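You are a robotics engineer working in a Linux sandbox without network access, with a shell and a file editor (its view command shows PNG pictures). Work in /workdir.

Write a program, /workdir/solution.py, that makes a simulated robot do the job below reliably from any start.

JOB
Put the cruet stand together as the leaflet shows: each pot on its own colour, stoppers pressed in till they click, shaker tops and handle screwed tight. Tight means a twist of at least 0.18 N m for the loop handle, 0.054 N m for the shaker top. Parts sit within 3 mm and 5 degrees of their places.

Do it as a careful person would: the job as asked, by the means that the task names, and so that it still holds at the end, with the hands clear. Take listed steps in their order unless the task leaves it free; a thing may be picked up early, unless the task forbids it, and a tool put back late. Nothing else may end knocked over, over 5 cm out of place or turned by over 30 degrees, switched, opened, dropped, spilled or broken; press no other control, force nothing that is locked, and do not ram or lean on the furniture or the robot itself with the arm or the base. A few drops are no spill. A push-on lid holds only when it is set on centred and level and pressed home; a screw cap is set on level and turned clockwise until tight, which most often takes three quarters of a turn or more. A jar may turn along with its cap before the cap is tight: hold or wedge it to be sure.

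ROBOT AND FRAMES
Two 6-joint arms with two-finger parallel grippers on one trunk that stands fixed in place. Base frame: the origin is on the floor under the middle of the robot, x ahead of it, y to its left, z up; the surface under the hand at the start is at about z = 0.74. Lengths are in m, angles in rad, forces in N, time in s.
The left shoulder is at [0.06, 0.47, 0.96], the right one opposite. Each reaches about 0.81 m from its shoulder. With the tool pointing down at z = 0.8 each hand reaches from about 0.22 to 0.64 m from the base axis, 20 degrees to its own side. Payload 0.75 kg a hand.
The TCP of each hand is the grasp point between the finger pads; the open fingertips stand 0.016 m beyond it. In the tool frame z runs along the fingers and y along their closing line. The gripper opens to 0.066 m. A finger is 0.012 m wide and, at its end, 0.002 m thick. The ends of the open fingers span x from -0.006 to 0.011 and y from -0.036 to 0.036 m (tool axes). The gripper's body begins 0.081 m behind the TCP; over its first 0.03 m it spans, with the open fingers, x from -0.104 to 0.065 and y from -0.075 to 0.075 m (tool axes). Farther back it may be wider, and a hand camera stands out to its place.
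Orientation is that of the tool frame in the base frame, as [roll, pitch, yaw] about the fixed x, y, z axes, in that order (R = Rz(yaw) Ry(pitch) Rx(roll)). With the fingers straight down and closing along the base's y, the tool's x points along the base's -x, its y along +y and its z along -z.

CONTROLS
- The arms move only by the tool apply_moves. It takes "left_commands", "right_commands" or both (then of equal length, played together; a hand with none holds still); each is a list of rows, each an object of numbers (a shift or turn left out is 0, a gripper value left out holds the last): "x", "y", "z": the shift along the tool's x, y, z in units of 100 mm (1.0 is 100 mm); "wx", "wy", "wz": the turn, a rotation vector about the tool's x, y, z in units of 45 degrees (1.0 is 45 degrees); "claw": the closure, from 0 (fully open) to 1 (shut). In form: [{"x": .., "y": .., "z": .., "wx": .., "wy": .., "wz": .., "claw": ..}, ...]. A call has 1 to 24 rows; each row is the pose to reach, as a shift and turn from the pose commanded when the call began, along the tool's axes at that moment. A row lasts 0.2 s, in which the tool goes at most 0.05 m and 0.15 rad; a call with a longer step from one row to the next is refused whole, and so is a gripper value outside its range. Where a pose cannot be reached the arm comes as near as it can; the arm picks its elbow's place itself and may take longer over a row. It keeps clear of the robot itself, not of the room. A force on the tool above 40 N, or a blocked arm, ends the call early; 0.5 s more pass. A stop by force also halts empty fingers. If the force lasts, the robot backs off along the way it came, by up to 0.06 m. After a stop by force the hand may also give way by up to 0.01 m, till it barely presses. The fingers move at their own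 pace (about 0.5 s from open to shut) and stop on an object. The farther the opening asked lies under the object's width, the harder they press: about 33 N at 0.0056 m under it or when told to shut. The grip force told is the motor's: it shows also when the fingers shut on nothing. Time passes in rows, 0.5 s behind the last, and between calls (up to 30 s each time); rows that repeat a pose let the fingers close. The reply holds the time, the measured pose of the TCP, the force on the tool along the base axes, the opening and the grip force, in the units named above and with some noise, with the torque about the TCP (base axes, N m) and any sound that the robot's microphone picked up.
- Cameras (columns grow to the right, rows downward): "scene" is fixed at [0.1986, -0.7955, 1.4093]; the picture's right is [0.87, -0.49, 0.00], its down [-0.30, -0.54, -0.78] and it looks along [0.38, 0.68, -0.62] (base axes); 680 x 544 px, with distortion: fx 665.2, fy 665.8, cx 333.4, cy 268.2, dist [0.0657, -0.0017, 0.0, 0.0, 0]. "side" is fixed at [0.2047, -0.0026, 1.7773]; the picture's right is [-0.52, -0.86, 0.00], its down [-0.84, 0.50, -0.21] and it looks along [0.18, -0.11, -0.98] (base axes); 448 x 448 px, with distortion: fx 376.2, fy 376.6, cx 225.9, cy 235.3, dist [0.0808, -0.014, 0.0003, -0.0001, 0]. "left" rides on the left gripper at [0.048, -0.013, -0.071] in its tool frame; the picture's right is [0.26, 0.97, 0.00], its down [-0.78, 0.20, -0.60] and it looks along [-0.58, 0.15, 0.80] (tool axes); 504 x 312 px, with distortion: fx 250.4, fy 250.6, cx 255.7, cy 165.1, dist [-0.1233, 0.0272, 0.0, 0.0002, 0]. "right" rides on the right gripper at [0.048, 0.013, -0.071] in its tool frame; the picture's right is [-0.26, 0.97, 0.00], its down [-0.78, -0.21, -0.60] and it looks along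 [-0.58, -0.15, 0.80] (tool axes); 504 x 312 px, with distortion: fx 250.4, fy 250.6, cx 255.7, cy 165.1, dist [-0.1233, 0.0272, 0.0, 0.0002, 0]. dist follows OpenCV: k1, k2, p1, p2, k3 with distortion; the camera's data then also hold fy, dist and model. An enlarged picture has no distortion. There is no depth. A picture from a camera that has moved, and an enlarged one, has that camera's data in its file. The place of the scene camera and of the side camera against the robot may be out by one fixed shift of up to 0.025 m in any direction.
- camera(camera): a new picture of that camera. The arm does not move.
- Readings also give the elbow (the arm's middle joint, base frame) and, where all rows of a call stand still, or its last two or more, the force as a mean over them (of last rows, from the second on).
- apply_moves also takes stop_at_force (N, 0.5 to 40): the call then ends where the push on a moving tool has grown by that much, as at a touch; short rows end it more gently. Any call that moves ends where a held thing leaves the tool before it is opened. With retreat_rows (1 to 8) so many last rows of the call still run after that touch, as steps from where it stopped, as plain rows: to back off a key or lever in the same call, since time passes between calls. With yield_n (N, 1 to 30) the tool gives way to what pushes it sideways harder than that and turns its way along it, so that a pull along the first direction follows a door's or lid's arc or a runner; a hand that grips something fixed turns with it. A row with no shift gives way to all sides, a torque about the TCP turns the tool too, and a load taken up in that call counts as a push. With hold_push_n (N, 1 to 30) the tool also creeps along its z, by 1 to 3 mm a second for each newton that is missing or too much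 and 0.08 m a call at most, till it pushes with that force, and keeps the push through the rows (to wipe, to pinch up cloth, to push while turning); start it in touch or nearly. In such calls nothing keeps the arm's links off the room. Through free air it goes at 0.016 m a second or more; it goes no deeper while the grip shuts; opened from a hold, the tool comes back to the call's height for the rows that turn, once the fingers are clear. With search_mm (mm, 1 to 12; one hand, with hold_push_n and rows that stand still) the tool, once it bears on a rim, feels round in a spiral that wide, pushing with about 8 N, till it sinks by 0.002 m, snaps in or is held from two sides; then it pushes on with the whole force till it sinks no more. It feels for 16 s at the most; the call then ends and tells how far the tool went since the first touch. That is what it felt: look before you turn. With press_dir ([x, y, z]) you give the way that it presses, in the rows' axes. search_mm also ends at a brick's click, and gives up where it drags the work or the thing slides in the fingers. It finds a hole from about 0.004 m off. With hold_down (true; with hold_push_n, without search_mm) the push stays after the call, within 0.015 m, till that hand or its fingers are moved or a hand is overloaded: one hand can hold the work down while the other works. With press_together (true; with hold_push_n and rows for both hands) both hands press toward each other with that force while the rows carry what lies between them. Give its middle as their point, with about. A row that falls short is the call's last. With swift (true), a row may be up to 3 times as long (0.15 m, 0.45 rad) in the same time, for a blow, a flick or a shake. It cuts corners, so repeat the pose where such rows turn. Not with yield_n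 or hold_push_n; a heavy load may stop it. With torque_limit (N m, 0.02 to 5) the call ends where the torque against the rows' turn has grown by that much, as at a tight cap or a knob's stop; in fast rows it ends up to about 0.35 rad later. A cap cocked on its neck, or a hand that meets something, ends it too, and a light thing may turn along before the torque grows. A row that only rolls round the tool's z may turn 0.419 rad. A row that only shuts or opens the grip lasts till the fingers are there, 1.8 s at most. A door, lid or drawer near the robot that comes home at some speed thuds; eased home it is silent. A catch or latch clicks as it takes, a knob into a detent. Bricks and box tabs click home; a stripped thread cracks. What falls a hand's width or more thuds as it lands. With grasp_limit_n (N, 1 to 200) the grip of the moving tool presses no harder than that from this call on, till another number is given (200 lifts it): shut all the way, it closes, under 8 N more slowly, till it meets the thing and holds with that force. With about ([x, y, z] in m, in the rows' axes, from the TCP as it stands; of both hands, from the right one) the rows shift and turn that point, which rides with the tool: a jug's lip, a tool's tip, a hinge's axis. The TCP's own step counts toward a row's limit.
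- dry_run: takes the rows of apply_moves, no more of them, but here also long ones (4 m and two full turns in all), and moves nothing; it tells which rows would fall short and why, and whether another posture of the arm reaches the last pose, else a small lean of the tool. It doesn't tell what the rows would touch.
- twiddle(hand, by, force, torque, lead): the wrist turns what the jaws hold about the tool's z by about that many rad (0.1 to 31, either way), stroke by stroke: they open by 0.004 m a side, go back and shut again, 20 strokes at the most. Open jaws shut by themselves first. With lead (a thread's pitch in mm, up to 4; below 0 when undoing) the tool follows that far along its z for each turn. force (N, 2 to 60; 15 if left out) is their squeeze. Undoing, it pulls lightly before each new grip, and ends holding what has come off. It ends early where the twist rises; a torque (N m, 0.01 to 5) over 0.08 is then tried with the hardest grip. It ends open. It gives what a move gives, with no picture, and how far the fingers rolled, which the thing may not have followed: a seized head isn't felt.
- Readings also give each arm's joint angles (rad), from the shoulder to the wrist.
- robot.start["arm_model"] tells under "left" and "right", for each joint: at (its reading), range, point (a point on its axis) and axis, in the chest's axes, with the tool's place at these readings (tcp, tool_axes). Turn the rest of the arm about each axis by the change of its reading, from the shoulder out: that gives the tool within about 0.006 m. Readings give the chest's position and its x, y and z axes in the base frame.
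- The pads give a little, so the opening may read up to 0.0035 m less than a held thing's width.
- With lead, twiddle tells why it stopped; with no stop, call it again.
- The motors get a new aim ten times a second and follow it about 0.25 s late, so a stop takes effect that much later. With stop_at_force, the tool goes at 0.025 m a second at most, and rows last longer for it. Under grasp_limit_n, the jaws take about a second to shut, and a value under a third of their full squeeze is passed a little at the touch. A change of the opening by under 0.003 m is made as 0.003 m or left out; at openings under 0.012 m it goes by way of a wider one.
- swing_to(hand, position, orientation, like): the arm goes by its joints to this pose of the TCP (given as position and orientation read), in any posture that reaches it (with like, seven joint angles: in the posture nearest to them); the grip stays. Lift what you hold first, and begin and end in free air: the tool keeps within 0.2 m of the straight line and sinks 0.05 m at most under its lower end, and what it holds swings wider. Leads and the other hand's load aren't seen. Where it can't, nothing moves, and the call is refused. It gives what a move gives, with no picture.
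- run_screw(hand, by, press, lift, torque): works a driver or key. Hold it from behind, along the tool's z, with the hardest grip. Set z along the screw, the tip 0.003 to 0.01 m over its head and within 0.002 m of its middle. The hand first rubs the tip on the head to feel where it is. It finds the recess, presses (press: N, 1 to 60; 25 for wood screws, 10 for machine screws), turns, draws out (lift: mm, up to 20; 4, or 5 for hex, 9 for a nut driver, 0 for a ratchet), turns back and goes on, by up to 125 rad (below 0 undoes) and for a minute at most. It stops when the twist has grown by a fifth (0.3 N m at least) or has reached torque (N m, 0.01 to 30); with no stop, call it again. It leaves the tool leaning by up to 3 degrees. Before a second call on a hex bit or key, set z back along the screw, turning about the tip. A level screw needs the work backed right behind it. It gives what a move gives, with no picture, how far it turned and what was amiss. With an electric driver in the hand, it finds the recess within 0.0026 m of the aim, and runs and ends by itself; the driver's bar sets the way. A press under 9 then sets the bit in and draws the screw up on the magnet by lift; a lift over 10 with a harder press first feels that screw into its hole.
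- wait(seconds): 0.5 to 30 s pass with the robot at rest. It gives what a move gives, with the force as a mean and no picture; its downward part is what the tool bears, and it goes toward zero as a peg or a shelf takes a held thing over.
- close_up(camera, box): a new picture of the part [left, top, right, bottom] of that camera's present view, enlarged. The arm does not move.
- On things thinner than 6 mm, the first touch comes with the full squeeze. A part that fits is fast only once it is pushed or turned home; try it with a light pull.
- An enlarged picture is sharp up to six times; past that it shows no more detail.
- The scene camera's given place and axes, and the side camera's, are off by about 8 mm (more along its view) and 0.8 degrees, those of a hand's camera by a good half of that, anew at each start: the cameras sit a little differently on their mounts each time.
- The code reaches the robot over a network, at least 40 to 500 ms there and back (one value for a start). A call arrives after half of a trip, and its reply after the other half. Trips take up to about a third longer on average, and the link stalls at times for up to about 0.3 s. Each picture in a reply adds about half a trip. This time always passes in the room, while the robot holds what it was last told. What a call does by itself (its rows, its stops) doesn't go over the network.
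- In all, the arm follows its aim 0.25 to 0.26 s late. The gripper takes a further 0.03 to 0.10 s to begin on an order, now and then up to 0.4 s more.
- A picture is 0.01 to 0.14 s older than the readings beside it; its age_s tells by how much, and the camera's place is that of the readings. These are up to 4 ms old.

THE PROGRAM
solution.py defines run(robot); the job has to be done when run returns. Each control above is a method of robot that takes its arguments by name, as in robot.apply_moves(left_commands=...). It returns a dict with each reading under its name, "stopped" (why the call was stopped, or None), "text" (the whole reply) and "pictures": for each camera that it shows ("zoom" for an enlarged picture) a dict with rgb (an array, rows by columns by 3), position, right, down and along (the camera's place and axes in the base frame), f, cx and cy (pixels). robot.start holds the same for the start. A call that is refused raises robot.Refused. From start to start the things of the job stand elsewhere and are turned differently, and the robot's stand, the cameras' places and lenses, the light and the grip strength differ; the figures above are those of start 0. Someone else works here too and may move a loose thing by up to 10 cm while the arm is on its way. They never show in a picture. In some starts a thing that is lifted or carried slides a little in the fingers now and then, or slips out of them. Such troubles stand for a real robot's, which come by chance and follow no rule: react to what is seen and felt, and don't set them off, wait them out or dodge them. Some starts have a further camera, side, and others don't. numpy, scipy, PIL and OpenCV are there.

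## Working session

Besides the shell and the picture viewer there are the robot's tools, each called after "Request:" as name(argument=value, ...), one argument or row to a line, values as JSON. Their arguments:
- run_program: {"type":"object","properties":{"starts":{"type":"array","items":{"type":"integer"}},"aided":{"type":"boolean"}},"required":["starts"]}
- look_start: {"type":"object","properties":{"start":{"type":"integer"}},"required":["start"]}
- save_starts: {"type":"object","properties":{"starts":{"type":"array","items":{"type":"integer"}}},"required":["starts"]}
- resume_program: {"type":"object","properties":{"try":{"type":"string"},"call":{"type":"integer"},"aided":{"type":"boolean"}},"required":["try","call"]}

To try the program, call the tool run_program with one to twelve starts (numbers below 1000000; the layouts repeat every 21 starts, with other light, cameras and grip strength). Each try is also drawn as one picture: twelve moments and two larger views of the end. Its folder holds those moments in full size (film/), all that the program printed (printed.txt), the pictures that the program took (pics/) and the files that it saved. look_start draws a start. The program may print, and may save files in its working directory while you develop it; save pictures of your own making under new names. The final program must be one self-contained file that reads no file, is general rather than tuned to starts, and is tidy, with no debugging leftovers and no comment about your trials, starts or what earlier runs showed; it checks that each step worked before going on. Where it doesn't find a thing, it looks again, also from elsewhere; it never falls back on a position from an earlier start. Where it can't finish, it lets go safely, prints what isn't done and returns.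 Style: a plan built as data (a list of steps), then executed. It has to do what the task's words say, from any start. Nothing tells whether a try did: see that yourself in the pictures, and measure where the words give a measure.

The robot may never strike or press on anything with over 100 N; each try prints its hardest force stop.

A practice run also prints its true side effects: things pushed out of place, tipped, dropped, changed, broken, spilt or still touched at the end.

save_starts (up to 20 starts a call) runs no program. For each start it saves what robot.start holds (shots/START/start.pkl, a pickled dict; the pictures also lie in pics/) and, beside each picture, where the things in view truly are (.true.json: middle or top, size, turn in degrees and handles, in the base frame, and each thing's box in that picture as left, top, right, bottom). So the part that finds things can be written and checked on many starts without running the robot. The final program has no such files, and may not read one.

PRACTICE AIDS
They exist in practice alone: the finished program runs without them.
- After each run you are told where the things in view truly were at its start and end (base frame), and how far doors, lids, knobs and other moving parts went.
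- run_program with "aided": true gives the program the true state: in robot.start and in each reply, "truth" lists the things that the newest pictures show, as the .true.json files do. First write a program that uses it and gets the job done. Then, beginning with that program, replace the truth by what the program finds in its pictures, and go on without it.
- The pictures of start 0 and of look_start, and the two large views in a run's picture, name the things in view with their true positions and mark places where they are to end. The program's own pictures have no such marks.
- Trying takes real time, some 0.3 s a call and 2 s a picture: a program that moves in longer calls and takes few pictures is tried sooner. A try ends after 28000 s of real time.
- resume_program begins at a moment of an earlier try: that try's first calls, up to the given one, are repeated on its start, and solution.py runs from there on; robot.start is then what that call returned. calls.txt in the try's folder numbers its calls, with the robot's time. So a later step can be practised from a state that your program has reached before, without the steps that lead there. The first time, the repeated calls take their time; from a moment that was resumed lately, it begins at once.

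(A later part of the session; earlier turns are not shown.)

```bash
cd /workdir && cat src/f_scout.py
```

```text
from f_bench import *

STATIONS = ((0.25, 15, 1.08, 0, 0), (0.45, 60, 1.05, 0, 55), (0.58, 52, 1.0, 30, 140), (0.6, 15, 1.0, 30, 140),
            (0.42, 35, 1.02, 30, 140))
LYING = ('stopper', 'handle')
# Large things are looked for first, so that their parts are not taken for small ones.
WAVES = (('rest', 'gallery', 'cruet'), ('shaker', 'crock', 'liner', 'lid', 'collar', 'top', 'handle'), ('stopper',))


def lies(T):
    return 0.3 < lean(T) < 2.8


def level(T, shape):
    """The pose nearest to T in which the shape rests on the bare table."""
    rest = min(shape.rests(), key=lambda rest: abs(lean(rest) - lean(T)))
    flat = pose((*carry(T, shape.middle[None])[0, :2], TABLE), EZ * heading(T[:3, 2 if lies(T) else 0])) @ rest
    roll = heading((np.linalg.inv(flat) @ T)[:3, 0])
    return flat @ spin(EZ, roll if shape.round else np.pi * round(roll / np.pi))


def propped(T, shape, rest):
    """The pose in which the shape comes to lie where T is, with the wooden rest under a part of it."""
    for _ in range(2):
        points, middle = carry(T, shape.points), carry(T, shape.middle[None])[0]
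        local = carry(np.linalg.inv(rest.pose), points) / MM
        ground = BOARD[0, 2] * (np.abs(local[:, :2]) < BOARD[0, :2] - 1).all(1)
        for x, radius, height in KNOBS:
            ground[np.hypot(local[:, 0] - x, local[:, 1]) < radius - 1] = height
        planes = ConvexHull(np.c_[(points - middle)[:, :2], TABLE + ground * MM - points[:, 2]]).equations
        planes = planes[planes[:, 2] >= min(0.7, planes[:, 2].max())]
        a, b, _, d = max(planes / planes[:, 2:3], key=lambda plane: plane[3])
        T = pose(middle - d * EZ, (-b, a, 0)) @ pose(-middle) @ T
    return T


def attitudes(kind, upset):
    """For each way in which a kind may lie, its poses over the origin.

    With upset at 0 that is the usual way, at 1 any way that it rests in, at 2 also leaning on something."""
    shape = SHAPES[kind]
    rests = [rest for rest in shape.rests() if (lies(rest) if kind in LYING else lean(rest) < 0.3)
             or upset and (kind != 'collar' or lies(rest))]
    if upset > 1 and not shape.flat:
        rests += [shape.leaning(angle * DEG) for angle in (20, 37, 55, 72, 90, 108, 130, 155)]
    for rest in rests:
        span = 2 * np.pi if lies(rest) or kind == 'rest' else np.pi / 3 if kind in ('base', 'gallery') else 0
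        count = int(span * shape.radius / (5.5 * MM)) + 1
        yield spin(EZ, np.arange(count) * span / count) @ rest


def seen_as(thing, T):
    return thing.shape.polished() if thing.kind == 'top' or thing.kind == 'handle' and lies(T) else thing.shape


def guises(thing):
    return [thing.shape] + [thing.shape.polished()] * (thing.kind in ('top', 'handle'))


def standout(views, shape, poses, colour):
    """How much more of this colour the shape has at each pose than the table round it."""
    halo = carry(poses, shape.middle[None]) + spin(EZ, AZIMUTHS[::4])[:, :3, 0] * (shape.radius + 0.008)
    around_it = 0 if colour in ('metal', 'white') else tinted(views, halo, colour).mean(-1)
    return tinted(views, carry(poses, shape.core), colour).mean(-1) - 0.6 * around_it


class Scout(Bench):
    """Finding the things, and the arms' own errors."""

    def survey(self):
        """Look over the whole table with both hand cameras, and find every thing."""
        views = []
        self.forget()
        for arm in self.arms:
            arm.jaws(OPEN)
            arm.lift(max(0, 1.02 - arm.tool[2, 3]), 0.04)
            arm.follow(station(arm, *PARKED))
        for arm in self.arms:
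            for place in STATIONS:
                arm.follow(station(arm, *place))
                views += [self.wide(arm), self.zoom(arm, (0, 0, 252, 156)), self.zoom(arm, (252, 0, 504, 156))]
            arm.follow(station(arm, *PARKED))
        views += self.calibrate(self.spot_base(views[::3]))
        self.identify([view.refresh() for view in views])
        self.adjust(views)
        self.fence()
        self.search([thing.middle for thing in self.standing()], views)
        self.fence()

    def spot_base(self, views, least=0.08):
        """The base's rough pose, from whichever single picture shows it best."""
        shape, found = self.base.shape, []
        wells = np.array([np.add(around(k), (0, 0, 14)) for k in range(6)]) * MM
        for pot in self.standing():
            if pot.fitted and pot.guide.kind == 'gallery':
                wells[WELLS.index(pot.colour)] += pot.shape.middle
        for view in views:
            for score, T in zip(*Atlas([view], 3 * MM).peaks(shape, next(attitudes('base', 0))[::2], 3)):
                match = np.array([tinted([view], carry(T, wells), colour) for colour in WELLS])
                found += [(score * np.roll(match, -k, 1).diagonal().mean(), T @ spin(EZ, k * np.pi / 3)) for k in range(6)]
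        log('base', *sorted((round(float(s), 2) for s, _ in found), reverse=True)[:8])
        score, T = max(found, key=lambda entry: entry[0])
        if score < least:
            raise Trouble('the base is not to be seen')
        return T

    def calibrate(self, T):
        """Find both arms' errors from pictures of the base, taken in very different postures."""
        self.base.pose, self.back = T, T[0, 3] + 0.1
        shape, spot, views = self.base.shape, Spot(T, (0.05, 0.05, 0.3 * MM, 0.002, 0.002, 0.2)), []
        for arm in self.arms:
            qs, _ = self.viewpoints(arm, T[:3, 3] + 0.017 * EZ, 0.3, 4000)
            tools = arm.place(qs)
            qs = qs[(tools[:, 2, 3] > 0.9) & (tools[:, 0, 3] < T[0, 3] - 0.03) & (np.abs(qs[:, 3]) < 1.4)]
            if len(qs) < 6:
                raise Trouble('the %s hand cannot get a view of the base' % arm.side)
            chosen = [qs[:, 5].argmax()]
            while len(chosen) < 6:
                chosen.append(np.linalg.norm((qs[:, None] - qs[chosen]) * (3, 1, 1, 1.5, 1.5, 1), axis=2).min(1).argmax())
            for count, q in enumerate(sorted(qs[chosen], key=lambda q: q[5])):
                self.go(arm, q)
                reach = 0.032 / (1 + count) ** 0.7
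                start = spot.pose if count else self.spot_base([self.wide(arm)])
                views.append(self.photo(arm, carry(start, shape.skin), reach))
                doubt = leeway(start, start, reach / MM / 2, reach / MM / 10)
                turns = AZIMUTHS[:5] * 0.4 - 8 * DEG if count < 2 else np.zeros(1)
                start = slide(views[-1], shape, start @ spin(EZ, turns), doubt, 0.04)[0][1]
                fit = Fit(views[-1], shape, Fit(views[-1], shape, start, doubt, reach=5 * MM).pose, doubt, prior=start)
                self.rig.add(spot, fit)
                self.rig.solve()
            self.park(arm)
        for _ in range(2):
            self.rig.sights = []
            fits = [Fit(view.refresh(), shape, spot.pose, leeway(T, T, 4, 0.7), reach=2 * MM) for view in views]
            for fit in fits:
                self.rig.add(spot, fit)
            self.rig.solve()
        log('calibrate', np.array([fit.support for fit in fits]), self.rig.misfit, spot.pose[:3, 3], *[a.errors / np.r_[[DEG] * 6, [MM] * 6, [DEG] * 3] for a in self.arms])
        if sum(fit.support < 0.3 or misfit > 40 for fit, misfit in zip(fits, self.rig.misfit)) > 1:
            raise Trouble('the pictures of the base do not agree')
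        self.base.pose = spot.pose
        return views

    def adjust(self, views):
        """Sharpen the arms' errors with all the standing things, and then the things' poses."""
        self.rig.sights, spots = [], {}
        for thing in self.standing():
            if not lies(thing.pose):
                T, shape = level(thing.pose, thing.shape), seen_as(thing, thing.pose)
                spots[thing] = Spot(T, (0.05, 0.05, 0.3 * MM, 0.002, 0.002, 0.1))
                others, doubt = self.others(None, thing), leeway(T, T, (3, 3, 2), 0.5)
                for view in views:
                    if view.focal[0] > 300 and view.clear(view.project(thing.middle), 15):
                        for _, start in slide(view, shape, [T], doubt, 4 * MM, others):
                            fit = Fit(view, shape, start, doubt, others, reach=2 * MM)
                            if fit.share > 0.6 and fit.support > 0.4:
                                self.rig.add(spots[thing], fit)
        self.rig.solve(3)
        views = [view.refresh() for view in views]
        for thing in self.standing():
            thing.pose = spots[thing].pose if thing in spots else self.examine(views, thing, level(thing.pose, thing.shape))[0]

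    def search(self, clues, views=(), fallen=False):
        """Look from ever new places, nearest the clues first, till every thing is known beyond doubt."""
        views, sought = list(views), [thing for thing in self.things.values() if thing.pose is None or thing.doubtful]
        places = block(np.arange(230, 800, 25), np.arange(-700, 701, 25), (1000 * TABLE + 15,))
        likely = np.exp(-np.linalg.norm((places[:, None] - clues)[..., :2], axis=2).min(1) / 0.07)
        checked = np.full((1, 3), np.inf)
        for turn in range(7):
            doubtful = [thing for thing in sought if thing.pose is not None and thing.doubtful]
            fresh = [thing for thing in doubtful if np.linalg.norm(checked - thing.middle, axis=1).min() > 0.02]
            log('search', turn, 'missing', [t.name for t in self.missing()], 'doubtful', [(t.name, round(t.sup, 2), t in fresh) for t in doubtful])
            if not (fresh or self.missing() or doubtful and turn < 2):
                break
            for arm in self.arms:
                if arm.gap < 0.05 and room(carry(arm.tool, hand_skin(OPEN)[0]), 0, self.solids()) > 0.01:
                    arm.jaws(OPEN)
            for thing in fresh:
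                checked = np.vstack([checked, thing.middle])
                views += self.close_views(thing)
            for _ in range(2 if self.missing() or not fresh else 0):
                wanted = likely * np.exp(-sum(np.minimum(view.merit(places), 1) for view in views))
                near = np.linalg.norm(places - places[wanted.argmax()], axis=1) < 0.09
                arm = self.vantage(places[near], wanted[near], views[-1:])
                views += [self.photo(arm, places[near], 0.02), self.wide(arm)]
            for thing in sought:
                thing.pose = None if thing.doubtful else thing.pose
            self.identify(views, fallen * (1 + (turn > 0)), checked)
        for thing in sought:
            thing.doubtful = False
        if self.missing():
            raise Trouble('the %s is nowhere to be seen' % self.missing()[0].name)

    def vantage(self, places, wanted, earlier):
        """Bring a camera to where it sees most of the wanted places, away from the earlier views; returns its arm."""
        others, options = self.others(None), []
        for arm in self.arms:
            qs, costs = self.viewpoints(arm, places.mean(0), 0.2 + 0.7 * np.ptp(places, axis=0).max() ** 1.2)
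            for q, cost in zip(qs[:20], costs):
                lens = View(arm.first_picture, arm, q - arm.offset)
                seen = lens.merit(places) * lens.unhidden(places + 0.012 * unit(lens.eye - places), others)
                fresh = min([1] + [np.linalg.norm(view.eye - lens.eye) / 0.15 for view in earlier])
                options.append((np.sum(wanted * seen) * fresh / (4 + cost + 0.3 * np.abs(q - arm.q).max()), arm, q))
        for _, arm, q in sorted(options, key=lambda option: -option[0])[:6]:
            try:
                self.way(arm, q)
            except Trouble:
                continue
            self.make_way(arm)
            self.go(arm, q)
            return arm
        raise Trouble('there is no place to look from')

    def close_views(self, thing, border=0.02):
        """Enlarged pictures of a thing from two sides."""
        views, core = [], carry(thing.pose, thing.shape.core)
        for _ in range(2):
            views.append(self.photo(self.vantage(core, 1, views), core, border))
        return views

    def inspect(self, thing, lifts=(0,)):
        """The pose and support of a thing that is about where it is thought to be, tipped, or a lift higher."""
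        views, others, middle, found = self.close_views(thing), self.others(None, thing), pose(thing.middle), []
        yaws = np.zeros(1) if thing.shape.round else np.arange(-40, 41, 20 if thing.kind == 'handle' else 8) * DEG
        upright = [T for lift in lifts for T in raised(thing.pose, lift) @ spin(EZ, yaws)]
        tips = pose(turn=[around(6 * i / count, angle * DEG) for angle, count in ((10, 6), (20, 12)) for i in range(count)])
        tipped = list(middle @ tips @ np.linalg.inv(middle) @ raised(thing.pose, lifts[-1] / 2))
        for shape in guises(thing):
            slid = [slide(view, shape, upright + tipped, leeway(thing.pose, middle, (5, 5, 0.5), 0.1), 9 * MM, others)
                    for view in views]
            for T in upright + [T for best in slid for _, T in best[:3]]:
                found.append((*triangulate(views, shape, T, leeway(T, middle, 2.5, (2, 2, 10)), others), shape))
        T, support, shape = max(found, key=lambda entry: entry[1])
        T, support = self.vetted(views, thing, T, support)
        log('inspect', thing.name, '%.2f' % support, 'P' * shape.shiny, (T - thing.pose)[:3, 3] * 1e3, gap_between(thing.pose, T)[3:] / DEG)
        [self.note(view, thing, T, shape, prior=thing.pose, how='inspect') for view in views]  # dev
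        return T, support

    def vetted(self, views, thing, T, support):
        """A fit's pose and support, tested against the two ways in which an outline can fit and still be wrong.

        A thing on a neck may be gone and leave only the neck's edges, and a tumbled thing may lie end for end."""
        def evidence(thing, T, others):
            doubt = leeway(T, pose(carry(T, thing.shape.middle[None])[0]), 2, 2)
            fits = [Fit(view, seen_as(thing, T), T, doubt, others) for view in views]
            return np.mean([(fit.support - 0.45) * fit.length for fit in fits])

        guide, turned = thing.guide, T @ pose(2 * thing.shape.middle, np.pi * EY)
        others = self.others(None, thing, guide)
        if guide and guide.shape.round and guide.fitted and np.linalg.norm((T - thing.seat)[:3, 3]) < 0.008:
            bare = evidence(guide, guide.pose, others) - evidence(guide, guide.pose, others + [(thing.shape, T)])
            log('    bare %.0f' % bare)
            if bare > 8 + 80 * max(0, support - 0.6):
                return T, 0
        if thing.strayed and thing.shape.round and thing.kind != 'collar':
            others = self.others(views[0].arm, thing)
            log('    either way %.0f %.0f' % (evidence(thing, T, others), evidence(thing, turned, others)))
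            if evidence(thing, turned, others) > max(evidence(thing, T, others), 0) + 5:
                return turned, support
        return T, support

    def find_base(self):
        """Find the base anew, and with it all that is fitted on it."""
        base, views = self.base, []
        for _ in range(2):
            arm = self.vantage(base.skin, 1, views)
            views += [self.photo(arm, base.skin, 0.02), self.wide(arm)]
        found, built_on = [], self.things['collar'].fitted
        for T in [self.spot_base(views[1::2], 0 if built_on else 0.08), base.pose][:1 + built_on]:
            self.shift_stand(T)
            T, support = triangulate(views, base.shape, T, leeway(T, T, (5, 5, 0.3), (0.1, 0.1, 4)),
                                     self.others(None, base), (6 * MM, 3 * MM, 2 * MM))
            found.append((support + 0.05 * len(found), T))
        support, T = max(found, key=lambda entry: entry[0])
        log('find_base', support, T[:3, 3], heading(T[:3, 0]) / DEG)
        if support < 0.3:
            raise Lost(base)
        self.shift_stand(level(T, base.shape))

    def shift_stand(self, T):
        shift = T @ np.linalg.inv(self.base.pose)
        for thing in self.standing():
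            if thing.fitted or thing is self.base:
                thing.pose = shift @ thing.pose

    def identify(self, views, upset=0, checked=()):
        """Give a pose to each missing thing that the pictures show; more is asked at places seen from close by."""
        atlas = Atlas(views)
        for wave in WAVES:
            found = []
            for kind in wave:
                things = [thing for thing in self.missing() if thing.kind == kind]
                for poses in attitudes(kind, upset) if things else ():
                    found += self.candidates(views, things, *atlas.peaks(SHAPES[kind], poses, 300))
            for merit, thing, T in sorted(found, key=lambda entry: -entry[0]):
                points = carry(T, np.vstack([thing.shape.skin, thing.shape.core]))
                close = any(np.linalg.norm(place - points.mean(0)) < 0.03 for place in checked)
                if merit > (0.38 if close and thing.colour != 'metal' else 0.27) and self.vacant(points):
                    if thing.pose is None:
                        thing.pose, thing.doubtful = T, merit < 0.43
                        thing.sup = merit; log('  found', thing.name, '%.2f' % merit, thing.middle * 1e3, '%.0f' % (lean(T) / DEG))  # dev

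    def candidates(self, views, things, scores, poses):
        """Merit, thing and pose for the likeliest places of these things, which are all of one kind."""
        shape, picks, found = things[0].shape, set(), []
        footprints = carry(poses, shape.core)[:, :, None] * (1, 1, 0)
        free = self.vacant(footprints, *[self.things['rest']] * (things[0].kind in LYING)).mean(1) > 0.7
        for thing in things:
            ranks = scores * free * standout(views, shape, poses, thing.colour)
            picks |= {k for k in np.argsort(-ranks)[:4 + len(things)] if ranks[k] > 0.3 * ranks.max()}
        for k in picks:
            T, support = self.examine(views, things[0], poses[k])
            for thing in things:
                tint = tinted(views, carry(T, shape.core), thing.colour).mean()
                # The polished handle takes on the colour of the table.
                found.append((support * max(tint, 0.45 * (thing.kind == 'handle')) ** 0.5, thing, T))
        return found

    def vacant(self, points, *skip):
        """Whether each set of points lies neither in nor under a known thing."""
        lifted = np.maximum(points, (-9, -9, TABLE + 3.6 * MM))
        return room(lifted, 0, self.solids(*skip)) > -2.5 * MM

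    def examine(self, views, thing, T):
        """Fit a thing that seems to be at T in the pictures that show it best; returns its pose and support."""
        shape, others, rest = seen_as(thing, T), self.others(None, thing), self.things['rest']
        skin = carry(T, shape.skin)
        merits = [np.mean(view.merit(skin) * view.unhidden(skin, others)) for view in views]
        chosen = []
        for k in np.argsort(merits)[::-1]:
            if merits[k] > 0.15 * max(merits) and all(np.linalg.norm(views[k].eye - v.eye) > 0.02 for v in chosen):
                chosen.append(views[k])
        middle = pose(carry(T, shape.middle[None])[0])
        starts = T @ spin(EZ, AZIMUTHS[::6]) if thing.kind == 'gallery' else [T]
        shifts, turns = (3, 3, 0.7), (1, 1, 2 if thing.kind in ('gallery', 'rest') else 0.1)
        if lies(T) and chosen:
            yaws = AZIMUTHS[::2] if shape.radius < 0.04 else np.array([0, -5, 5, -10, 10]) * DEG
            starts, turns = list(middle @ spin(EZ, yaws) @ np.linalg.inv(middle) @ T), (2, 2, 8)
            if abs(lean(T) - lean(level(T, shape))) > 8 * DEG:
                shifts, turns = 3, 8
            on_rest = rest.pose is not None and room(skin[None], 0, solids_of(rest.shape, rest.pose)) < 6 * MM
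            if on_rest:
                slopes = pose(shape.middle, np.array([-40, -20, 20, 40] * shape.round)[:, None] * DEG * EY)
                starts += [propped(start, shape, rest) for start in starts] + [
                    raised(start @ slope @ pose(-shape.middle), 5 * MM) for start in starts for slope in slopes]
            slid = slide(chosen[0], shape, starts, leeway(T, middle, (5, 5, 0.1), 0.1), 0.012, others)
            starts = [start for _, start in slid[:5]] or [T]
            if on_rest:
                rolls = spin(EZ, np.array([0] if shape.round else [0, -0.3, 0.3]))
                starts, turns = [T for start in starts for T in propped(start, shape, rest) @ rolls], 6
        found = []
        for start in starts:
            doubt = leeway(start, pose(carry(start, shape.middle[None])[0]), shifts, turns)
            found.append(triangulate(chosen[:3], shape, start, doubt, others))
        return max(found, key=lambda entry: entry[1])
```

```bash
cd /workdir && cat src/g_hands.py
```

```text
from f_scout import *

# Height at which each kind is gripped and its width there, in mm.
GRIP = {'base': (35, 8), 'collar': (20, 20), 'gallery': (16.5, 21), 'cruet': (100, 22), 'stopper': (25.5, 20),
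        'shaker': (47.5, 36), 'top': (9.5, 36), 'crock': (47.5, 36), 'liner': (50, 36), 'lid': (20.5, 14),
        'handle': (80, 13)}
# Height, width, roll and tilts of further grips, good enough to get a thing out of a tight or a far spot.
ACROSS, REACHING = [tilt for tilt in range(-130, 131, 10) if abs(tilt) >= 50], (-70, -60, -50, 50, 60, 70)
ENDWISE = {kind: [(length / 2, length, roll, [90]) for roll in (90, -90)]
           for kind, length in (('collar', 30), ('stopper', 35), ('crock', 52), ('liner', 51), ('top', 20), ('lid', 27))}
MAKESHIFTS = {'base': [], 'gallery': [(*GRIP['gallery'], 0, REACHING)], 'top': [(*GRIP['top'], 0, ACROSS)],
              'collar': [(25, 20, 0, REACHING), (12, 20, 0, ACROSS)],
              'cruet': [(*GRIP['cruet'], 0, REACHING), (60, 42, 0, ACROSS), (25, 42, 0, ACROSS)],
              'stopper': [(*GRIP['stopper'], 0, ACROSS), (13, 21, 0, ACROSS)],
              'shaker': [(57, 28.6, 0, REACHING), (35, 36, 0, ACROSS), (12, 36, 0, ACROSS)],
              'crock': [(*GRIP['crock'], 0, REACHING), (30, 36, 0, ACROSS), (10, 36, 0, ACROSS)],
              'liner': [(*GRIP['liner'], 0, REACHING), (28, 28.2, 0, ACROSS), (10, 28.2, 0, ACROSS)],
              'lid': [(*GRIP['lid'], 0, REACHING), (7.6, 36.2, 0, range(-170, 181, 10))],
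              'handle': [(*GRIP['handle'], 0, ACROSS), (55, 15, 0, ACROSS), (LOOP_HEIGHT, 50, 0, ACROSS)]}
# Sideways offsets at which a part is offered to its place, in rounds of four with a fresh look before each.
PROBES = np.vstack([[(0, 0, 0)] + [around(i, radius) for i in range(first, 6, 2)]
                    for radius in (2.2, 3.5) for first in (0, 1)]) * MM
FINGERTIPS = 0.016
GOOD = 0.72
Grasp = collections.namedtuple('Grasp', 'arm tool point width')


def grip_point(thing):
    return GRIP[thing.kind][0] * MM * EZ


def seen(thing, support):
    """Whether a fit can be believed; the outline of a small thing more easily finds some edges by chance."""
    return support > (0.3 if thing.shape.radius > 0.06 else 0.42)


class Grasps:
    """The tool poses in which a kind can be gripped, in its own frame, by way and by azimuth round its axis."""

    def __init__(self, kind):
        ways = [(*GRIP[kind], 0, tilt, depth, True) for tilt in range(-170, 181, 10) for depth in (7, 3.5)]
        ways += [(*grip, tilt, depth, False) for *grip, tilts in MAKESHIFTS[kind] + ENDWISE.get(kind, [])
                 for tilt in tilts for depth in (5, 0.5)]
        heights, widths, rolls, tilts, depths, final = (np.array(column) for column in zip(*ways))
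        self.points, self.widths = heights[:, None] * MM * EZ, widths * MM
        self.tools = (tool_pose(self.points[:, None], AZIMUTHS, tilts[:, None] * DEG, rolls[:, None] * DEG)
                      @ pose((-1.2 * MM, 0, -FINGERTIPS) + depths[:, None, None] * MM * EZ))
        self.usable = np.array([room(carry(tools, hand_skin(width + 2 * MM)[0]), 0, SHAPES[kind].solids, 2 * MM) > -0.5 * MM
                                for tools, width in zip(self.tools, self.widths)])
        # Grips that are shallow, slanted, or leave the camera looking along the table, are less exact.
        self.awkward = ((7 - depths) / 4 + (tilts / 70) ** 2 + np.clip((np.abs(tilts + 35) - 40) / 25, 0, 1.7) ** 2)[:, None]
        self.awkward += 1.0 * ~final[:, None]
        # With the camera underneath, it cannot see the place that the part is to go to.
        self.unfit = np.where(final, (tilts > 35) * (25 if kind == 'handle' else 6), np.inf)[:, None]


GRASPS = {kind: Grasps(kind) for kind in GRIP}


def skew(tools):
    """What it costs that the fingers do not shut on a level line; infinite where they are far off it or point up."""
    slope = np.abs(tools[..., 2, 1])
    return np.where((tools[..., 2, 2] < 0.05) & (slope < 0.62), (slope > 0.2) * (5 + 10 * slope ** 2), np.inf)


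def cheapest(cost):
    return np.unravel_index(cost.argmin(), cost.shape)


def apart(A, B, shape):
    """How far any part of the shape moves between two poses."""
    return np.linalg.norm(carry(A, shape.core) - carry(B, shape.core), axis=-1).max()


def settled(T, shape):
    """T, or the pose at rest on the table if that is as good as the same."""
    flat = level(T, shape)
    return flat if apart(flat, T, shape) < 2.5 * MM else T


def pillar(place, radius):
    return rod((*(1000 * place[:2]), 0), (*(1000 * place[:2]), 1000), 1000 * radius)


def toward(T, other, distance):
    return pose(distance * unit((other - T)[:3, 3])) @ T


class Hands(Scout):
    """Picking things up and putting them down."""

    def handling(self, thing, T, opening, rise=0.03, without=()):
        """What it costs each arm to have its fingers round the thing at T, by way and azimuth."""
        grasps = GRASPS[thing.kind]
        tools, space = T @ grasps.tools, self.space(thing, *without)
        cost = np.full((2,) + grasps.usable.shape, np.inf)
        for width in set(grasps.widths):
            usable = grasps.usable & np.isfinite(skew(tools)) & (grasps.widths == width)[:, None]
            for k, arm in enumerate(self.arms):
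                cost[k][usable] = burden(arm, tools[usable], width + opening, space, rise)
        return cost + skew(tools)

    def choose(self, thing, cost):
        grasps, (side, way, azimuth) = GRASPS[thing.kind], cheapest(cost)
        thing.stuck = np.isinf(cost.min())
        if thing.stuck:
            raise Trouble('no hand can take the %s and move it as it has to be moved' % thing.name)
        return Grasp(self.arms[side], grasps.tools[way, azimuth], grasps.points[way], grasps.widths[way])

    def stops(self, thing, near, keep_out=()):
        """For each way that the thing can rest, poses on free parts of the table, the nearest ones first."""
        rests = sorted(thing.shape.rests(), key=lambda rest: abs(lean(rest) - lean(thing.pose)))
        if thing.kind == 'lid' and lean(thing.pose) > 1.3:
            # Let go on its rim at one of these angles, the lid falls back upright.
            rests += [thing.shape.leaning(angle * DEG) for angle in (40, 60)]
        for rest in [rest for rest in rests if lies(rest) or thing.kind not in LYING]:
            x, y, _ = np.abs(carry(rest, thing.shape.points)).T
            radius = y.max() if lies(rest) else np.hypot(x, y).max()
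            turns = np.arange(8) * np.pi / 4 if lies(rest) else np.array([heading(thing.pose[:3, 0])])
            places, chosen = self.table(radius), []
            frames = pose(places[:, None], turns[:, None] * EZ)
            posts = carry(frames, block(np.linspace(-1e3, 1e3, 4) * (x.max() - radius), (0,), (5, 25)))
            free = room(posts, radius, np.vstack([self.solids(thing), *keep_out]), radius + 0.05)
            free[outside(self.field, posts).max(-1) > -radius] = 0
            cost = np.where(free.max(1) > 0.012, np.linalg.norm(places - near, axis=1) - 3 * free.max(1), np.inf)
            while len(chosen) < 8 and np.isfinite(cost).any():
                chosen.append(cost.argmin())
                cost[np.linalg.norm(places - places[chosen[-1]], axis=1) < 0.055] = np.inf
            yield frames[chosen][free[chosen] > 0.012] @ rest

    def plan(self, thing, goal, keep_out=()):
        """The first leg of the cheapest way to the goal: its grasp, and the stop on the table, if any.

        With no goal, the thing only has to get out of the way."""
        grasps = GRASPS[thing.kind]

        def leg(picks, puts, keyed=False):
            return picks + (puts if keyed else puts.min(2, keepdims=True)) + grasps.awkward

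        start = self.handling(thing, thing.pose, 0.008)
        if goal is None:
            end, best, near = np.zeros(start.shape), start + np.inf, thing.middle
        else:
            end = self.handling(thing, goal, 0.006, thing.entry + 0.02) + grasps.unfit
            near = (0.38, 0.3 * goal[1, 3], TABLE)
            best = np.minimum(leg(start, end) + 1.5 * (thing.kind == 'gallery'), leg(start, end, True))
        log('plan', thing.name, 'direct %.1f' % best.min(), 'pick %.1f put %.1f' % (start.min(), end.min()))
        stop = None
        if best.min() > 6.5 and np.isfinite(start).any() and np.isfinite(end).any():
            for stops in self.stops(thing, near, keep_out):
                for T in stops:
                    there = self.handling(thing, T, 0.012)
                    cost = leg(start, there, thing.kind == 'handle') + 3.5 + min(leg(there, end).min(), 20 + 5 * lean(T))
                    if cost.min() < best.min():
                        best, stop = cost, T
                if best.min() < 15:
                    break
            log('  staged %.1f' % best.min(), stop is not None and stop[:3, 3])
        return self.choose(thing, best), stop

    def match(self, view, thing, poses, doubt, reach):
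        """The thing's best fit in a picture, within reach of one of these poses; the first one is the likeliest."""
        others, fits = self.others(view.arm, thing), []
        for shape in guises(thing):
            for T in [poses[0]] + [T for _, T in slide(view, shape, poses, doubt, reach, others)[:4 + len(poses) // 4]]:
                rough = Fit(view, shape, T, doubt, others, reach=2.5 * MM)
                fits.append(Fit(view, shape, rough.pose, doubt, others, T, MM))
                fits[-1].shape = shape  # dev
        fullest = max(fit.share for fit in fits) + 0.01
        return max(fits, key=lambda fit: fit.support * (fit.share / fullest) ** 0.5)

    def measure(self, arm, thing, shifts, turns, farthest=0.018):
        """Fit a thing in a close picture, looking farther afield if it is not just where it should be."""
        view, middle, T = self.photo(arm, thing.skin, 0.01), pose(thing.middle), thing.pose
        doubt = leeway(T, middle, shifts, turns)
        fit = self.match(view, thing, [T], doubt, min(6 * MM, farthest))
        if fit.support < GOOD:
            yaws = np.zeros(1) if thing.shape.round and not lies(T) else np.arange(-18, 19, 3) * DEG
            far = self.match(view, thing, [T, *(middle @ spin(EZ, yaws) @ np.linalg.inv(middle) @ T)], doubt, farthest)
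            log('    far %.2f after %.2f' % (far.support, fit.support))
            if far.support > fit.support + 0.08:
                fit = far
        fit.pose, fit.support = self.vetted([view], thing, fit.pose, fit.support)
        self.note(view, thing, fit.pose, fit.shape, prior=T, how='measure', sup=fit.support, share=fit.share, args=(shifts, turns))  # dev
        log('measure', thing.name, 'sup %.2f share %.2f' % (fit.support, fit.share), 'P' * fit.shape.shiny, (carry(fit.pose, thing.shape.middle[None])[0] - thing.middle) * 1e3, gap_between(thing.pose, fit.pose)[3:] / DEG)
        return fit

    def review(self, arm, point, *skip):
        """Make sure that the loose things in sight round this point are still where they were."""
        view = self.wide(arm)
        seen = []  # dev
        for thing in self.standing(*skip):
            if not thing.fitted and np.linalg.norm(thing.middle - point) < 0.13 + thing.shape.radius:
                doubt = leeway(thing.pose, pose(thing.middle), (3, 3, 1), (1, 1, 3))
                if view.clear(view.project(thing.skin)).mean() > 0.6:
                    fit = self.match(view, thing, [thing.pose], doubt, 5 * MM)
                    seen.append('%s %.2f/%.1f' % (thing.name, fit.support, fit.share))  # dev
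                    if fit.share > 0.6 and fit.support < 0.17:
                        self.note(view, thing, fit.pose, fit.shape); log('review', *seen)  # dev
                        raise Lost(thing)
        log('review', *seen)

    def backed_off(self, arm, tool):
        """The tool drawn back along its fingers, or more steeply where something stands behind it."""
        ways = np.array([length * unit(steep * EZ - tool[:3, 2]) for steep, length in
                         ((0, 0.06), (0, 0.042), (0.5, 0.06), (0.5, 0.042), (0, 0.025), (2, 0.06), (9, 0.03))])
        tools = pose(ways[:, None] * np.array([0.2, 0.4, 0.7, 1])[:, None]) @ tool
        skin, keep = hand_skin(arm.gap)
        clearance = room(carry(tools, skin), keep, self.solids()).min(1)
        clearance -= 0.1 * (room(carry(tools[:, -1], skin), keep, ROBOT) < 0)
        clearance -= 0.1 * (ease(arm.solve(tools[:, -1])) < -0.03)
        return tools[(clearance >= min(-MM, clearance.max())).argmax(), -1]

    def take(self, thing, grasp):
        """Look at the thing from close by and shut the fingers on it; returns whether that grasp was still open."""
        def opening():
            gaps = grasp.width + np.array([16, 12, 8]) * MM
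            costs = np.array([burden(arm, (thing.pose @ grasp.tool)[None], gap, self.space(thing))[0] for gap in gaps])
            return gaps[(costs + (0, 0.5, 1.2)).argmin()] if np.isfinite(costs).any() else None

        arm, lying, expected = grasp.arm, lies(thing.pose), thing.pose
        self.attempt = expected @ grasp.tool
        self.make_way(arm)
        arm.jaws(opening() or grasp.width + 0.008)
        self.go(arm, arm.solve(self.backed_off(arm, self.attempt)))
        fit = self.measure(arm, thing, (3, 3, 1 if lying else 0.7), (2, 2, 6) if lying else (0.3, 0.3, 2))
        if not seen(thing, fit.support):
            raise Lost(thing)
        thing.pose = settled(fit.pose, thing.shape)
        self.review(arm, thing.middle, thing)
        gap, tool = opening(), thing.pose @ grasp.tool @ pose(-arm.pads)
        if gap is None or apart(expected, thing.pose, thing.shape) > 0.012:
            log('  grasp closed')
            return False
        if abs(gap - arm.gap) > 3 * MM:
            arm.jaws(gap)
        near = toward(tool, self.backed_off(arm, tool), 0.016)
        arm.line(near)
        miss = arm.settle(near, 0.01 * EZ, 2 * MM, 2)
        if np.linalg.norm(miss) < 7 * MM:
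            arm.line(tool, step=0.01)
            miss = (tool - arm.tool)[:3, 3]
        if np.linalg.norm(miss) < 8 * MM:
            miss = arm.settle(tool, 0.01 * EZ, 1.2 * MM, 2)
        if np.linalg.norm(miss * (1, 1, 0.75)) > 4 * MM:
            log('miss', miss * 1e3, arm.force)
            arm.line(self.backed_off(arm, arm.tool))
            raise Trouble('the fingers do not get round the %s' % thing.name)
        arm.jaws(0)
        hold = np.linalg.inv(arm.tool) @ thing.pose
        point = carry(hold, grasp.point[None])[0]
        log('take', thing.name, arm.side, 'miss', miss * 1e3, 'gap %.1f of %.0f' % (arm.gap * 1e3, gap * 1e3), 'at', point * 1e3, 'tilt %.0f' % (180 - lean(grasp.tool) / DEG), 'q', (arm.q / DEG).round(), arm.force)
        if not -4.5 * MM < arm.gap - grasp.width < 2 * MM:
            arm.jaws(gap)
            arm.line(self.backed_off(arm, arm.tool))
            raise Lost(thing)
        # The pads centre the thing between them and lay its axis along their faces, or square to them.
        axis = hold[:3, 2]
        laid = unit(axis * ((1, 0, 1) if abs(axis[1]) < 0.7 else EY))
        arm.pinch = point * (1, 0, 1) + arm.pads
        arm.hold = pose(arm.pinch, np.cross(axis, laid)) @ pose(-point) @ hold
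        arm.load, arm.grasp, arm.source = thing, grasp, thing.pose
        return True

    def in_hand(self, arm):
        """See how the held thing sits between the fingers; it may have slid or swung."""
        thing = arm.load
        view = self.photo(arm, carry(arm.tool @ arm.hold, thing.shape.skin), 8 * MM)
        T, pinch = view.tool @ arm.hold, view.tool @ pose(arm.pinch)
        doubt = leeway(T, pinch, (1.5, 1.2, 1.5), (0.8, 2, 0.8)) + leeway(T, T, 0, (0, 0, 3))
        fit = self.match(view, thing, [T], doubt, 4 * MM)
        log('in_hand', thing.name, 'sup %.2f share %.2f' % (fit.support, fit.share), (fit.pose - T)[:3, 3] * 1e3, gap_between(T, fit.pose)[3:] / DEG)
        if fit.support < GOOD:
            swings = pinch @ spin(EY, np.arange(-32, 33, 4) * DEG) @ np.linalg.inv(pinch) @ T
            shifts = pose(np.array([0, 4, 8, 12])[:, None, None] * MM * unit(pinch[:3, 3] - view.eye))
            slid = self.match(view, thing, [T, *(shifts @ swings).reshape(-1, 4, 4)], doubt, 0.014)
            log('    slid', 'sup %.2f share %.2f' % (slid.support, slid.share), (slid.pose - T)[:3, 3] * 1e3, gap_between(T, slid.pose)[3:] / DEG)
            if slid.support > fit.support + 0.06:
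                fit = slid
        self.note(view, thing, fit.pose, fit.shape, prior=T, how='in_hand', sup=fit.support, share=fit.share)  # dev
        if seen(thing, fit.support):
            expected, found = (np.linalg.inv(view.frame) @ [T, fit.pose] @ np.linalg.inv(T) @ pinch)[:, :3, 3]
            if fit.support > 0.6:
                arm.biases.append((carry(arm.mount, found[None])[0, 1], arm.bias[1] + expected[2] - found[2]))
            arm.hold = arm.mount @ np.linalg.inv(view.frame) @ self.vetted([view], thing, fit.pose, fit.support)[0]
            log('    bias', arm.side, arm.bias * 1e3)
        thing.pose = view.tool @ arm.hold

    def turned(self, arm, seat, entry=0):
        """The seat, turned about its own axis as suits the way the thing is held; None where no turn does."""
        thing = arm.load
        angles = AZIMUTHS[::18] if thing.kind == 'handle' and lies(seat) else AZIMUTHS
        seats = seat @ spin(EZ, angles)
        tools = raised(seats @ np.linalg.inv(arm.hold), (3 + self.failures) * MM)
        cost = burden(arm, tools, arm.grasp.width + 0.006, self.space(), entry + 0.02, 1)
        cost += np.minimum(skew(tools), 30)
        if thing.kind == 'gallery':
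            cost += 1.5 * (angles > 0) + 0.3 * np.abs(wrap(angles))
        return seats[cost.argmin()] if np.isfinite(cost).any() else None

    def go_over(self, arm, tool):
        qs = arm.solve(raised(tool, np.array([0.05, 0.035, 0.02])))
        self.go(arm, qs[np.append(ease(qs[:-1]) > -0.05, True).argmax()])

    def hover(self, arm, seat, entry=0):
        """Bring the held thing over the seat and look at it; returns the turn with which it is to be set down."""
        for _ in range(3):
            hold, T = arm.hold, self.turned(arm, seat, entry)
            if T is None:
                raise Trouble('the %s cannot be set down the way it is held' % arm.load.name)
            self.attempt = T @ np.linalg.inv(hold)
            self.go_over(arm, raised(self.attempt, entry))
            self.in_hand(arm)
            if apart(hold, arm.hold, arm.load.shape) < 5 * MM:
                break
        return np.linalg.inv(seat) @ T

    def set_down(self, arm, stop):
        thing = arm.load
        stop = stop @ self.hover(arm, stop)
        goal = stop @ np.linalg.inv(arm.hold)
        arm.line(raised(goal, 0.007))
        arm.line(raised(goal, -0.003), step=0.004)
        T = arm.tool @ arm.hold
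        fit = self.let_go(arm, level(T, thing.shape) if thing.kind == 'lid' else raised(T, (stop - T)[2, 3]))
        if not seen(thing, fit.support):
            raise Lost(thing)
        thing.pose = settled(fit.pose, thing.shape)

    def let_go(self, arm, T):
        """Open the fingers on the thing at T, draw back, and fit it where it has stayed."""
        thing, arm.load = arm.load, None
        thing.pose = T
        arm.relax()
        arm.jaws(arm.grasp.width + 0.008)
        back = self.backed_off(arm, arm.tool)
        arm.line(toward(arm.tool, back, 0.012), step=0.006)
        arm.line(back)
        return self.measure(arm, thing, (3, 3, 1.5), (2, 2, 6))

    def fetch(self, thing, goal, keep_out=()):
        """Get the thing into a hand that can bring it to goal, by way of the table if need be."""
        for _ in range(6):
            grasp, stop = self.plan(thing, goal, keep_out)
            if self.take(thing, grasp):
                grasp.arm.lift(0.02, 0.01)
                if stop is not None:
                    self.set_down(grasp.arm, stop)
                if stop is None or goal is None:
                    return grasp.arm
        raise Trouble('the %s cannot be brought to its place' % thing.name)

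    def make_room(self, thing, keep_out=()):
        """Move neighbours away for as long as they keep every hand from the thing."""
        def cost(*without):
            return self.handling(thing, thing.pose, 0.008, without=without).min()

        for _ in range(3):
            near = [other for other in self.standing(thing) if other.host and not (other.fitted or other.stuck)
                    and np.linalg.norm(other.middle - thing.middle) < 0.13 + other.shape.radius]
            if np.isfinite(cost()) or np.isinf(cost(*near)):
                return
            other = min(near, key=lambda other: (cost(other), np.linalg.norm(other.middle - thing.middle)))
            log('make room for', thing.name, other.name)
            self.fetch(other, None, [*keep_out, pillar(thing.middle, 0.07)])

    def put_away(self, arm):
        """Set the held thing back where it was taken from, or else on a free part of the table."""
        thing = arm.load
        thing.pose = arm.source
        back = [arm.source] if thing.middle[2] < TABLE + thing.shape.middle[2] + 0.01 else []
        stops = back + [stop for stops in self.stops(thing, arm.source[:3, 3]) for stop in stops]
        for lift in (0, 0.008, 0.02):
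            for stop in stops:
                if self.turned(arm, raised(stop, lift)) is not None:
                    return self.set_down(arm, raised(stop, lift))
        raise Trouble('there is no place to put the %s down' % thing.name)

    def peephole(self, arm, landmark, points, enough):
        """The least step aside after which neither the held thing nor anything else hides too many of the points."""
        load, others = arm.load.shape, self.others(None, landmark)
        steps = MM * np.array([(0, 0, 0)] + [np.add(around(i, radius), (0, 0, lift)) for i in range(6) for radius, lift in
                                             ((20, 0), (20, 25), (40, 0), (40, 25), (60, 10), (60, -45))])
        tools, merits = pose(steps) @ arm.tool, -4 * np.linalg.norm(steps, axis=1)
        free = np.isfinite(burden(arm, tools, arm.gap, self.space(), 0))
        free &= room(carry(tools @ arm.hold, load.skin), 0, self.solids()) > 0.01
        for k in np.flatnonzero(free | ~steps.any(1)):
            lens = View(arm.first_picture, arm, arm.solve(tools[k]) - arm.offset)
            shown = lens.shows(points) & lens.unhidden(points, others + [(load, tools[k] @ arm.hold)])
            merits[k] += 0.8 * min(1, shown.mean() / enough)
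        log('peephole', steps[merits.argmax()] * 1e3, '%.2f from %.2f' % (merits.max(), merits[0]))
        return steps[merits.argmax()]

    def sight(self, arm, guide):
        """Take a fresh look at what the held thing is to go onto, if this hand's camera can get it in view."""
        stand = self.things['gallery'] if self.things['gallery'].fitted else self.base
        if guide.kind in ('base', 'gallery'):
            landmark, points, enough, farthest = stand, stand.skin, 0.33, 0.018
        else:
            mouth = guide.skin[:, 2] > guide.skin[:, 2].max() - 0.008
            landmark, points, enough, farthest = guide, guide.skin[mouth], 0.8, 0.006
        start, step = arm.q, self.peephole(arm, landmark, points, enough)
        if step.any():
            self.go(arm, arm.solve(pose(step) @ arm.tool))
        fit = self.measure(arm, landmark, (1.5, 1.5, 0.7), (0.3, 0.3, 2) if landmark is stand else 1, farthest)
        if fit.share > 0.2:
            if fit.support < 0.42 or lean(fit.pose) > 1:
                raise Lost(landmark)
            T = plumb(fit.pose, grip_point(landmark), landmark.pose[2, 3])
            if landmark is stand:
                self.shift_stand(pose((T - self.base.pose)[:3, 3] * (1, 1, 0)) @ self.base.pose)
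            landmark.pose = T
        if step.any():
            self.go(arm, start)

    def insert(self, arm):
        """Lower the held thing into its place, feeling for the way in; returns its seat and how far it is above."""
        thing, bite, entered = arm.load, min(arm.load.entry, 0.008), False
        for count, probe in enumerate(PROBES):
            if entered or count % 4 == 0:
                turn = self.hover(arm, thing.seat, thing.entry)
                self.sight(arm, thing.guide)
            aim, foot = pose(probe) @ thing.mouth @ turn @ np.linalg.inv(arm.hold), arm.hold[:3, 3]
            arm.line(raised(aim, 0.012))
            arm.settle(raised(aim, 0.01), foot, 1.5 * MM, 2)
            arm.lift((aim - arm.tool)[2, 3] + 0.004, 0.004)
            arm.settle(raised(aim, 0.003), foot, 1 * MM, 5)
            aim = raised(arm.tool, (aim - arm.tool)[2, 3])
            log('probe', probe * 1e3, 'from', (arm.tool @ arm.hold - thing.mouth)[:3, 3] * 1e3)
            entered = self.lower(arm, raised(aim, -bite), 0.4 * bite, (3,)) < max(0.6 * bite, 2.2 * MM)
            # A top that has caught its thread would draw the shaker out with it, so it is never lifted again.
            entered |= thing.kind == 'top'
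            log('  at', (arm.tool @ arm.hold - thing.mouth)[:3, 3] * 1e3, arm.force)
            if entered:
                shift = (thing.seat - (thing.mouth + arm.tool @ arm.hold) / 2)[:3, 3] * (1, 1, 0)
                left = self.lower(arm, pose(shift) @ raised(aim, -thing.entry), 2.5 * MM, (8, 11, 14))
                log('  down', (arm.tool @ arm.hold - thing.seat)[:3, 3] * 1e3, arm.force)
                if left < 0.008 or thing.kind == 'top':
                    return thing.seat @ turn, left
            arm.relax()
            arm.line(raised(aim, 0.006), step=0.008)
        raise Lost(thing.guide)

    def lower(self, arm, goal, within, pushes):
        """Go down to goal, never aiming far below the tool, and push it home; returns how far it stays above."""
        left = (arm.tool - goal)[2, 3]
        while left > 0.012:
            stopped = arm.line(raised(goal, left - 0.011), step=0.008, pressed=True)
            before, left = left, (arm.tool - goal)[2, 3]
            if stopped or before - left < 2.5 * MM:
                return left
        arm.line(raised(goal, -1.5 * MM), step=0.004, pressed=True)
        for newtons in pushes:
            if within < (arm.tool - goal)[2, 3] < 0.009:
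                arm.press(goal, newtons)
                log('    push', newtons, (arm.tool - goal)[:3, 3] * 1e3, arm.force)
        return (arm.tool - goal)[2, 3]
```

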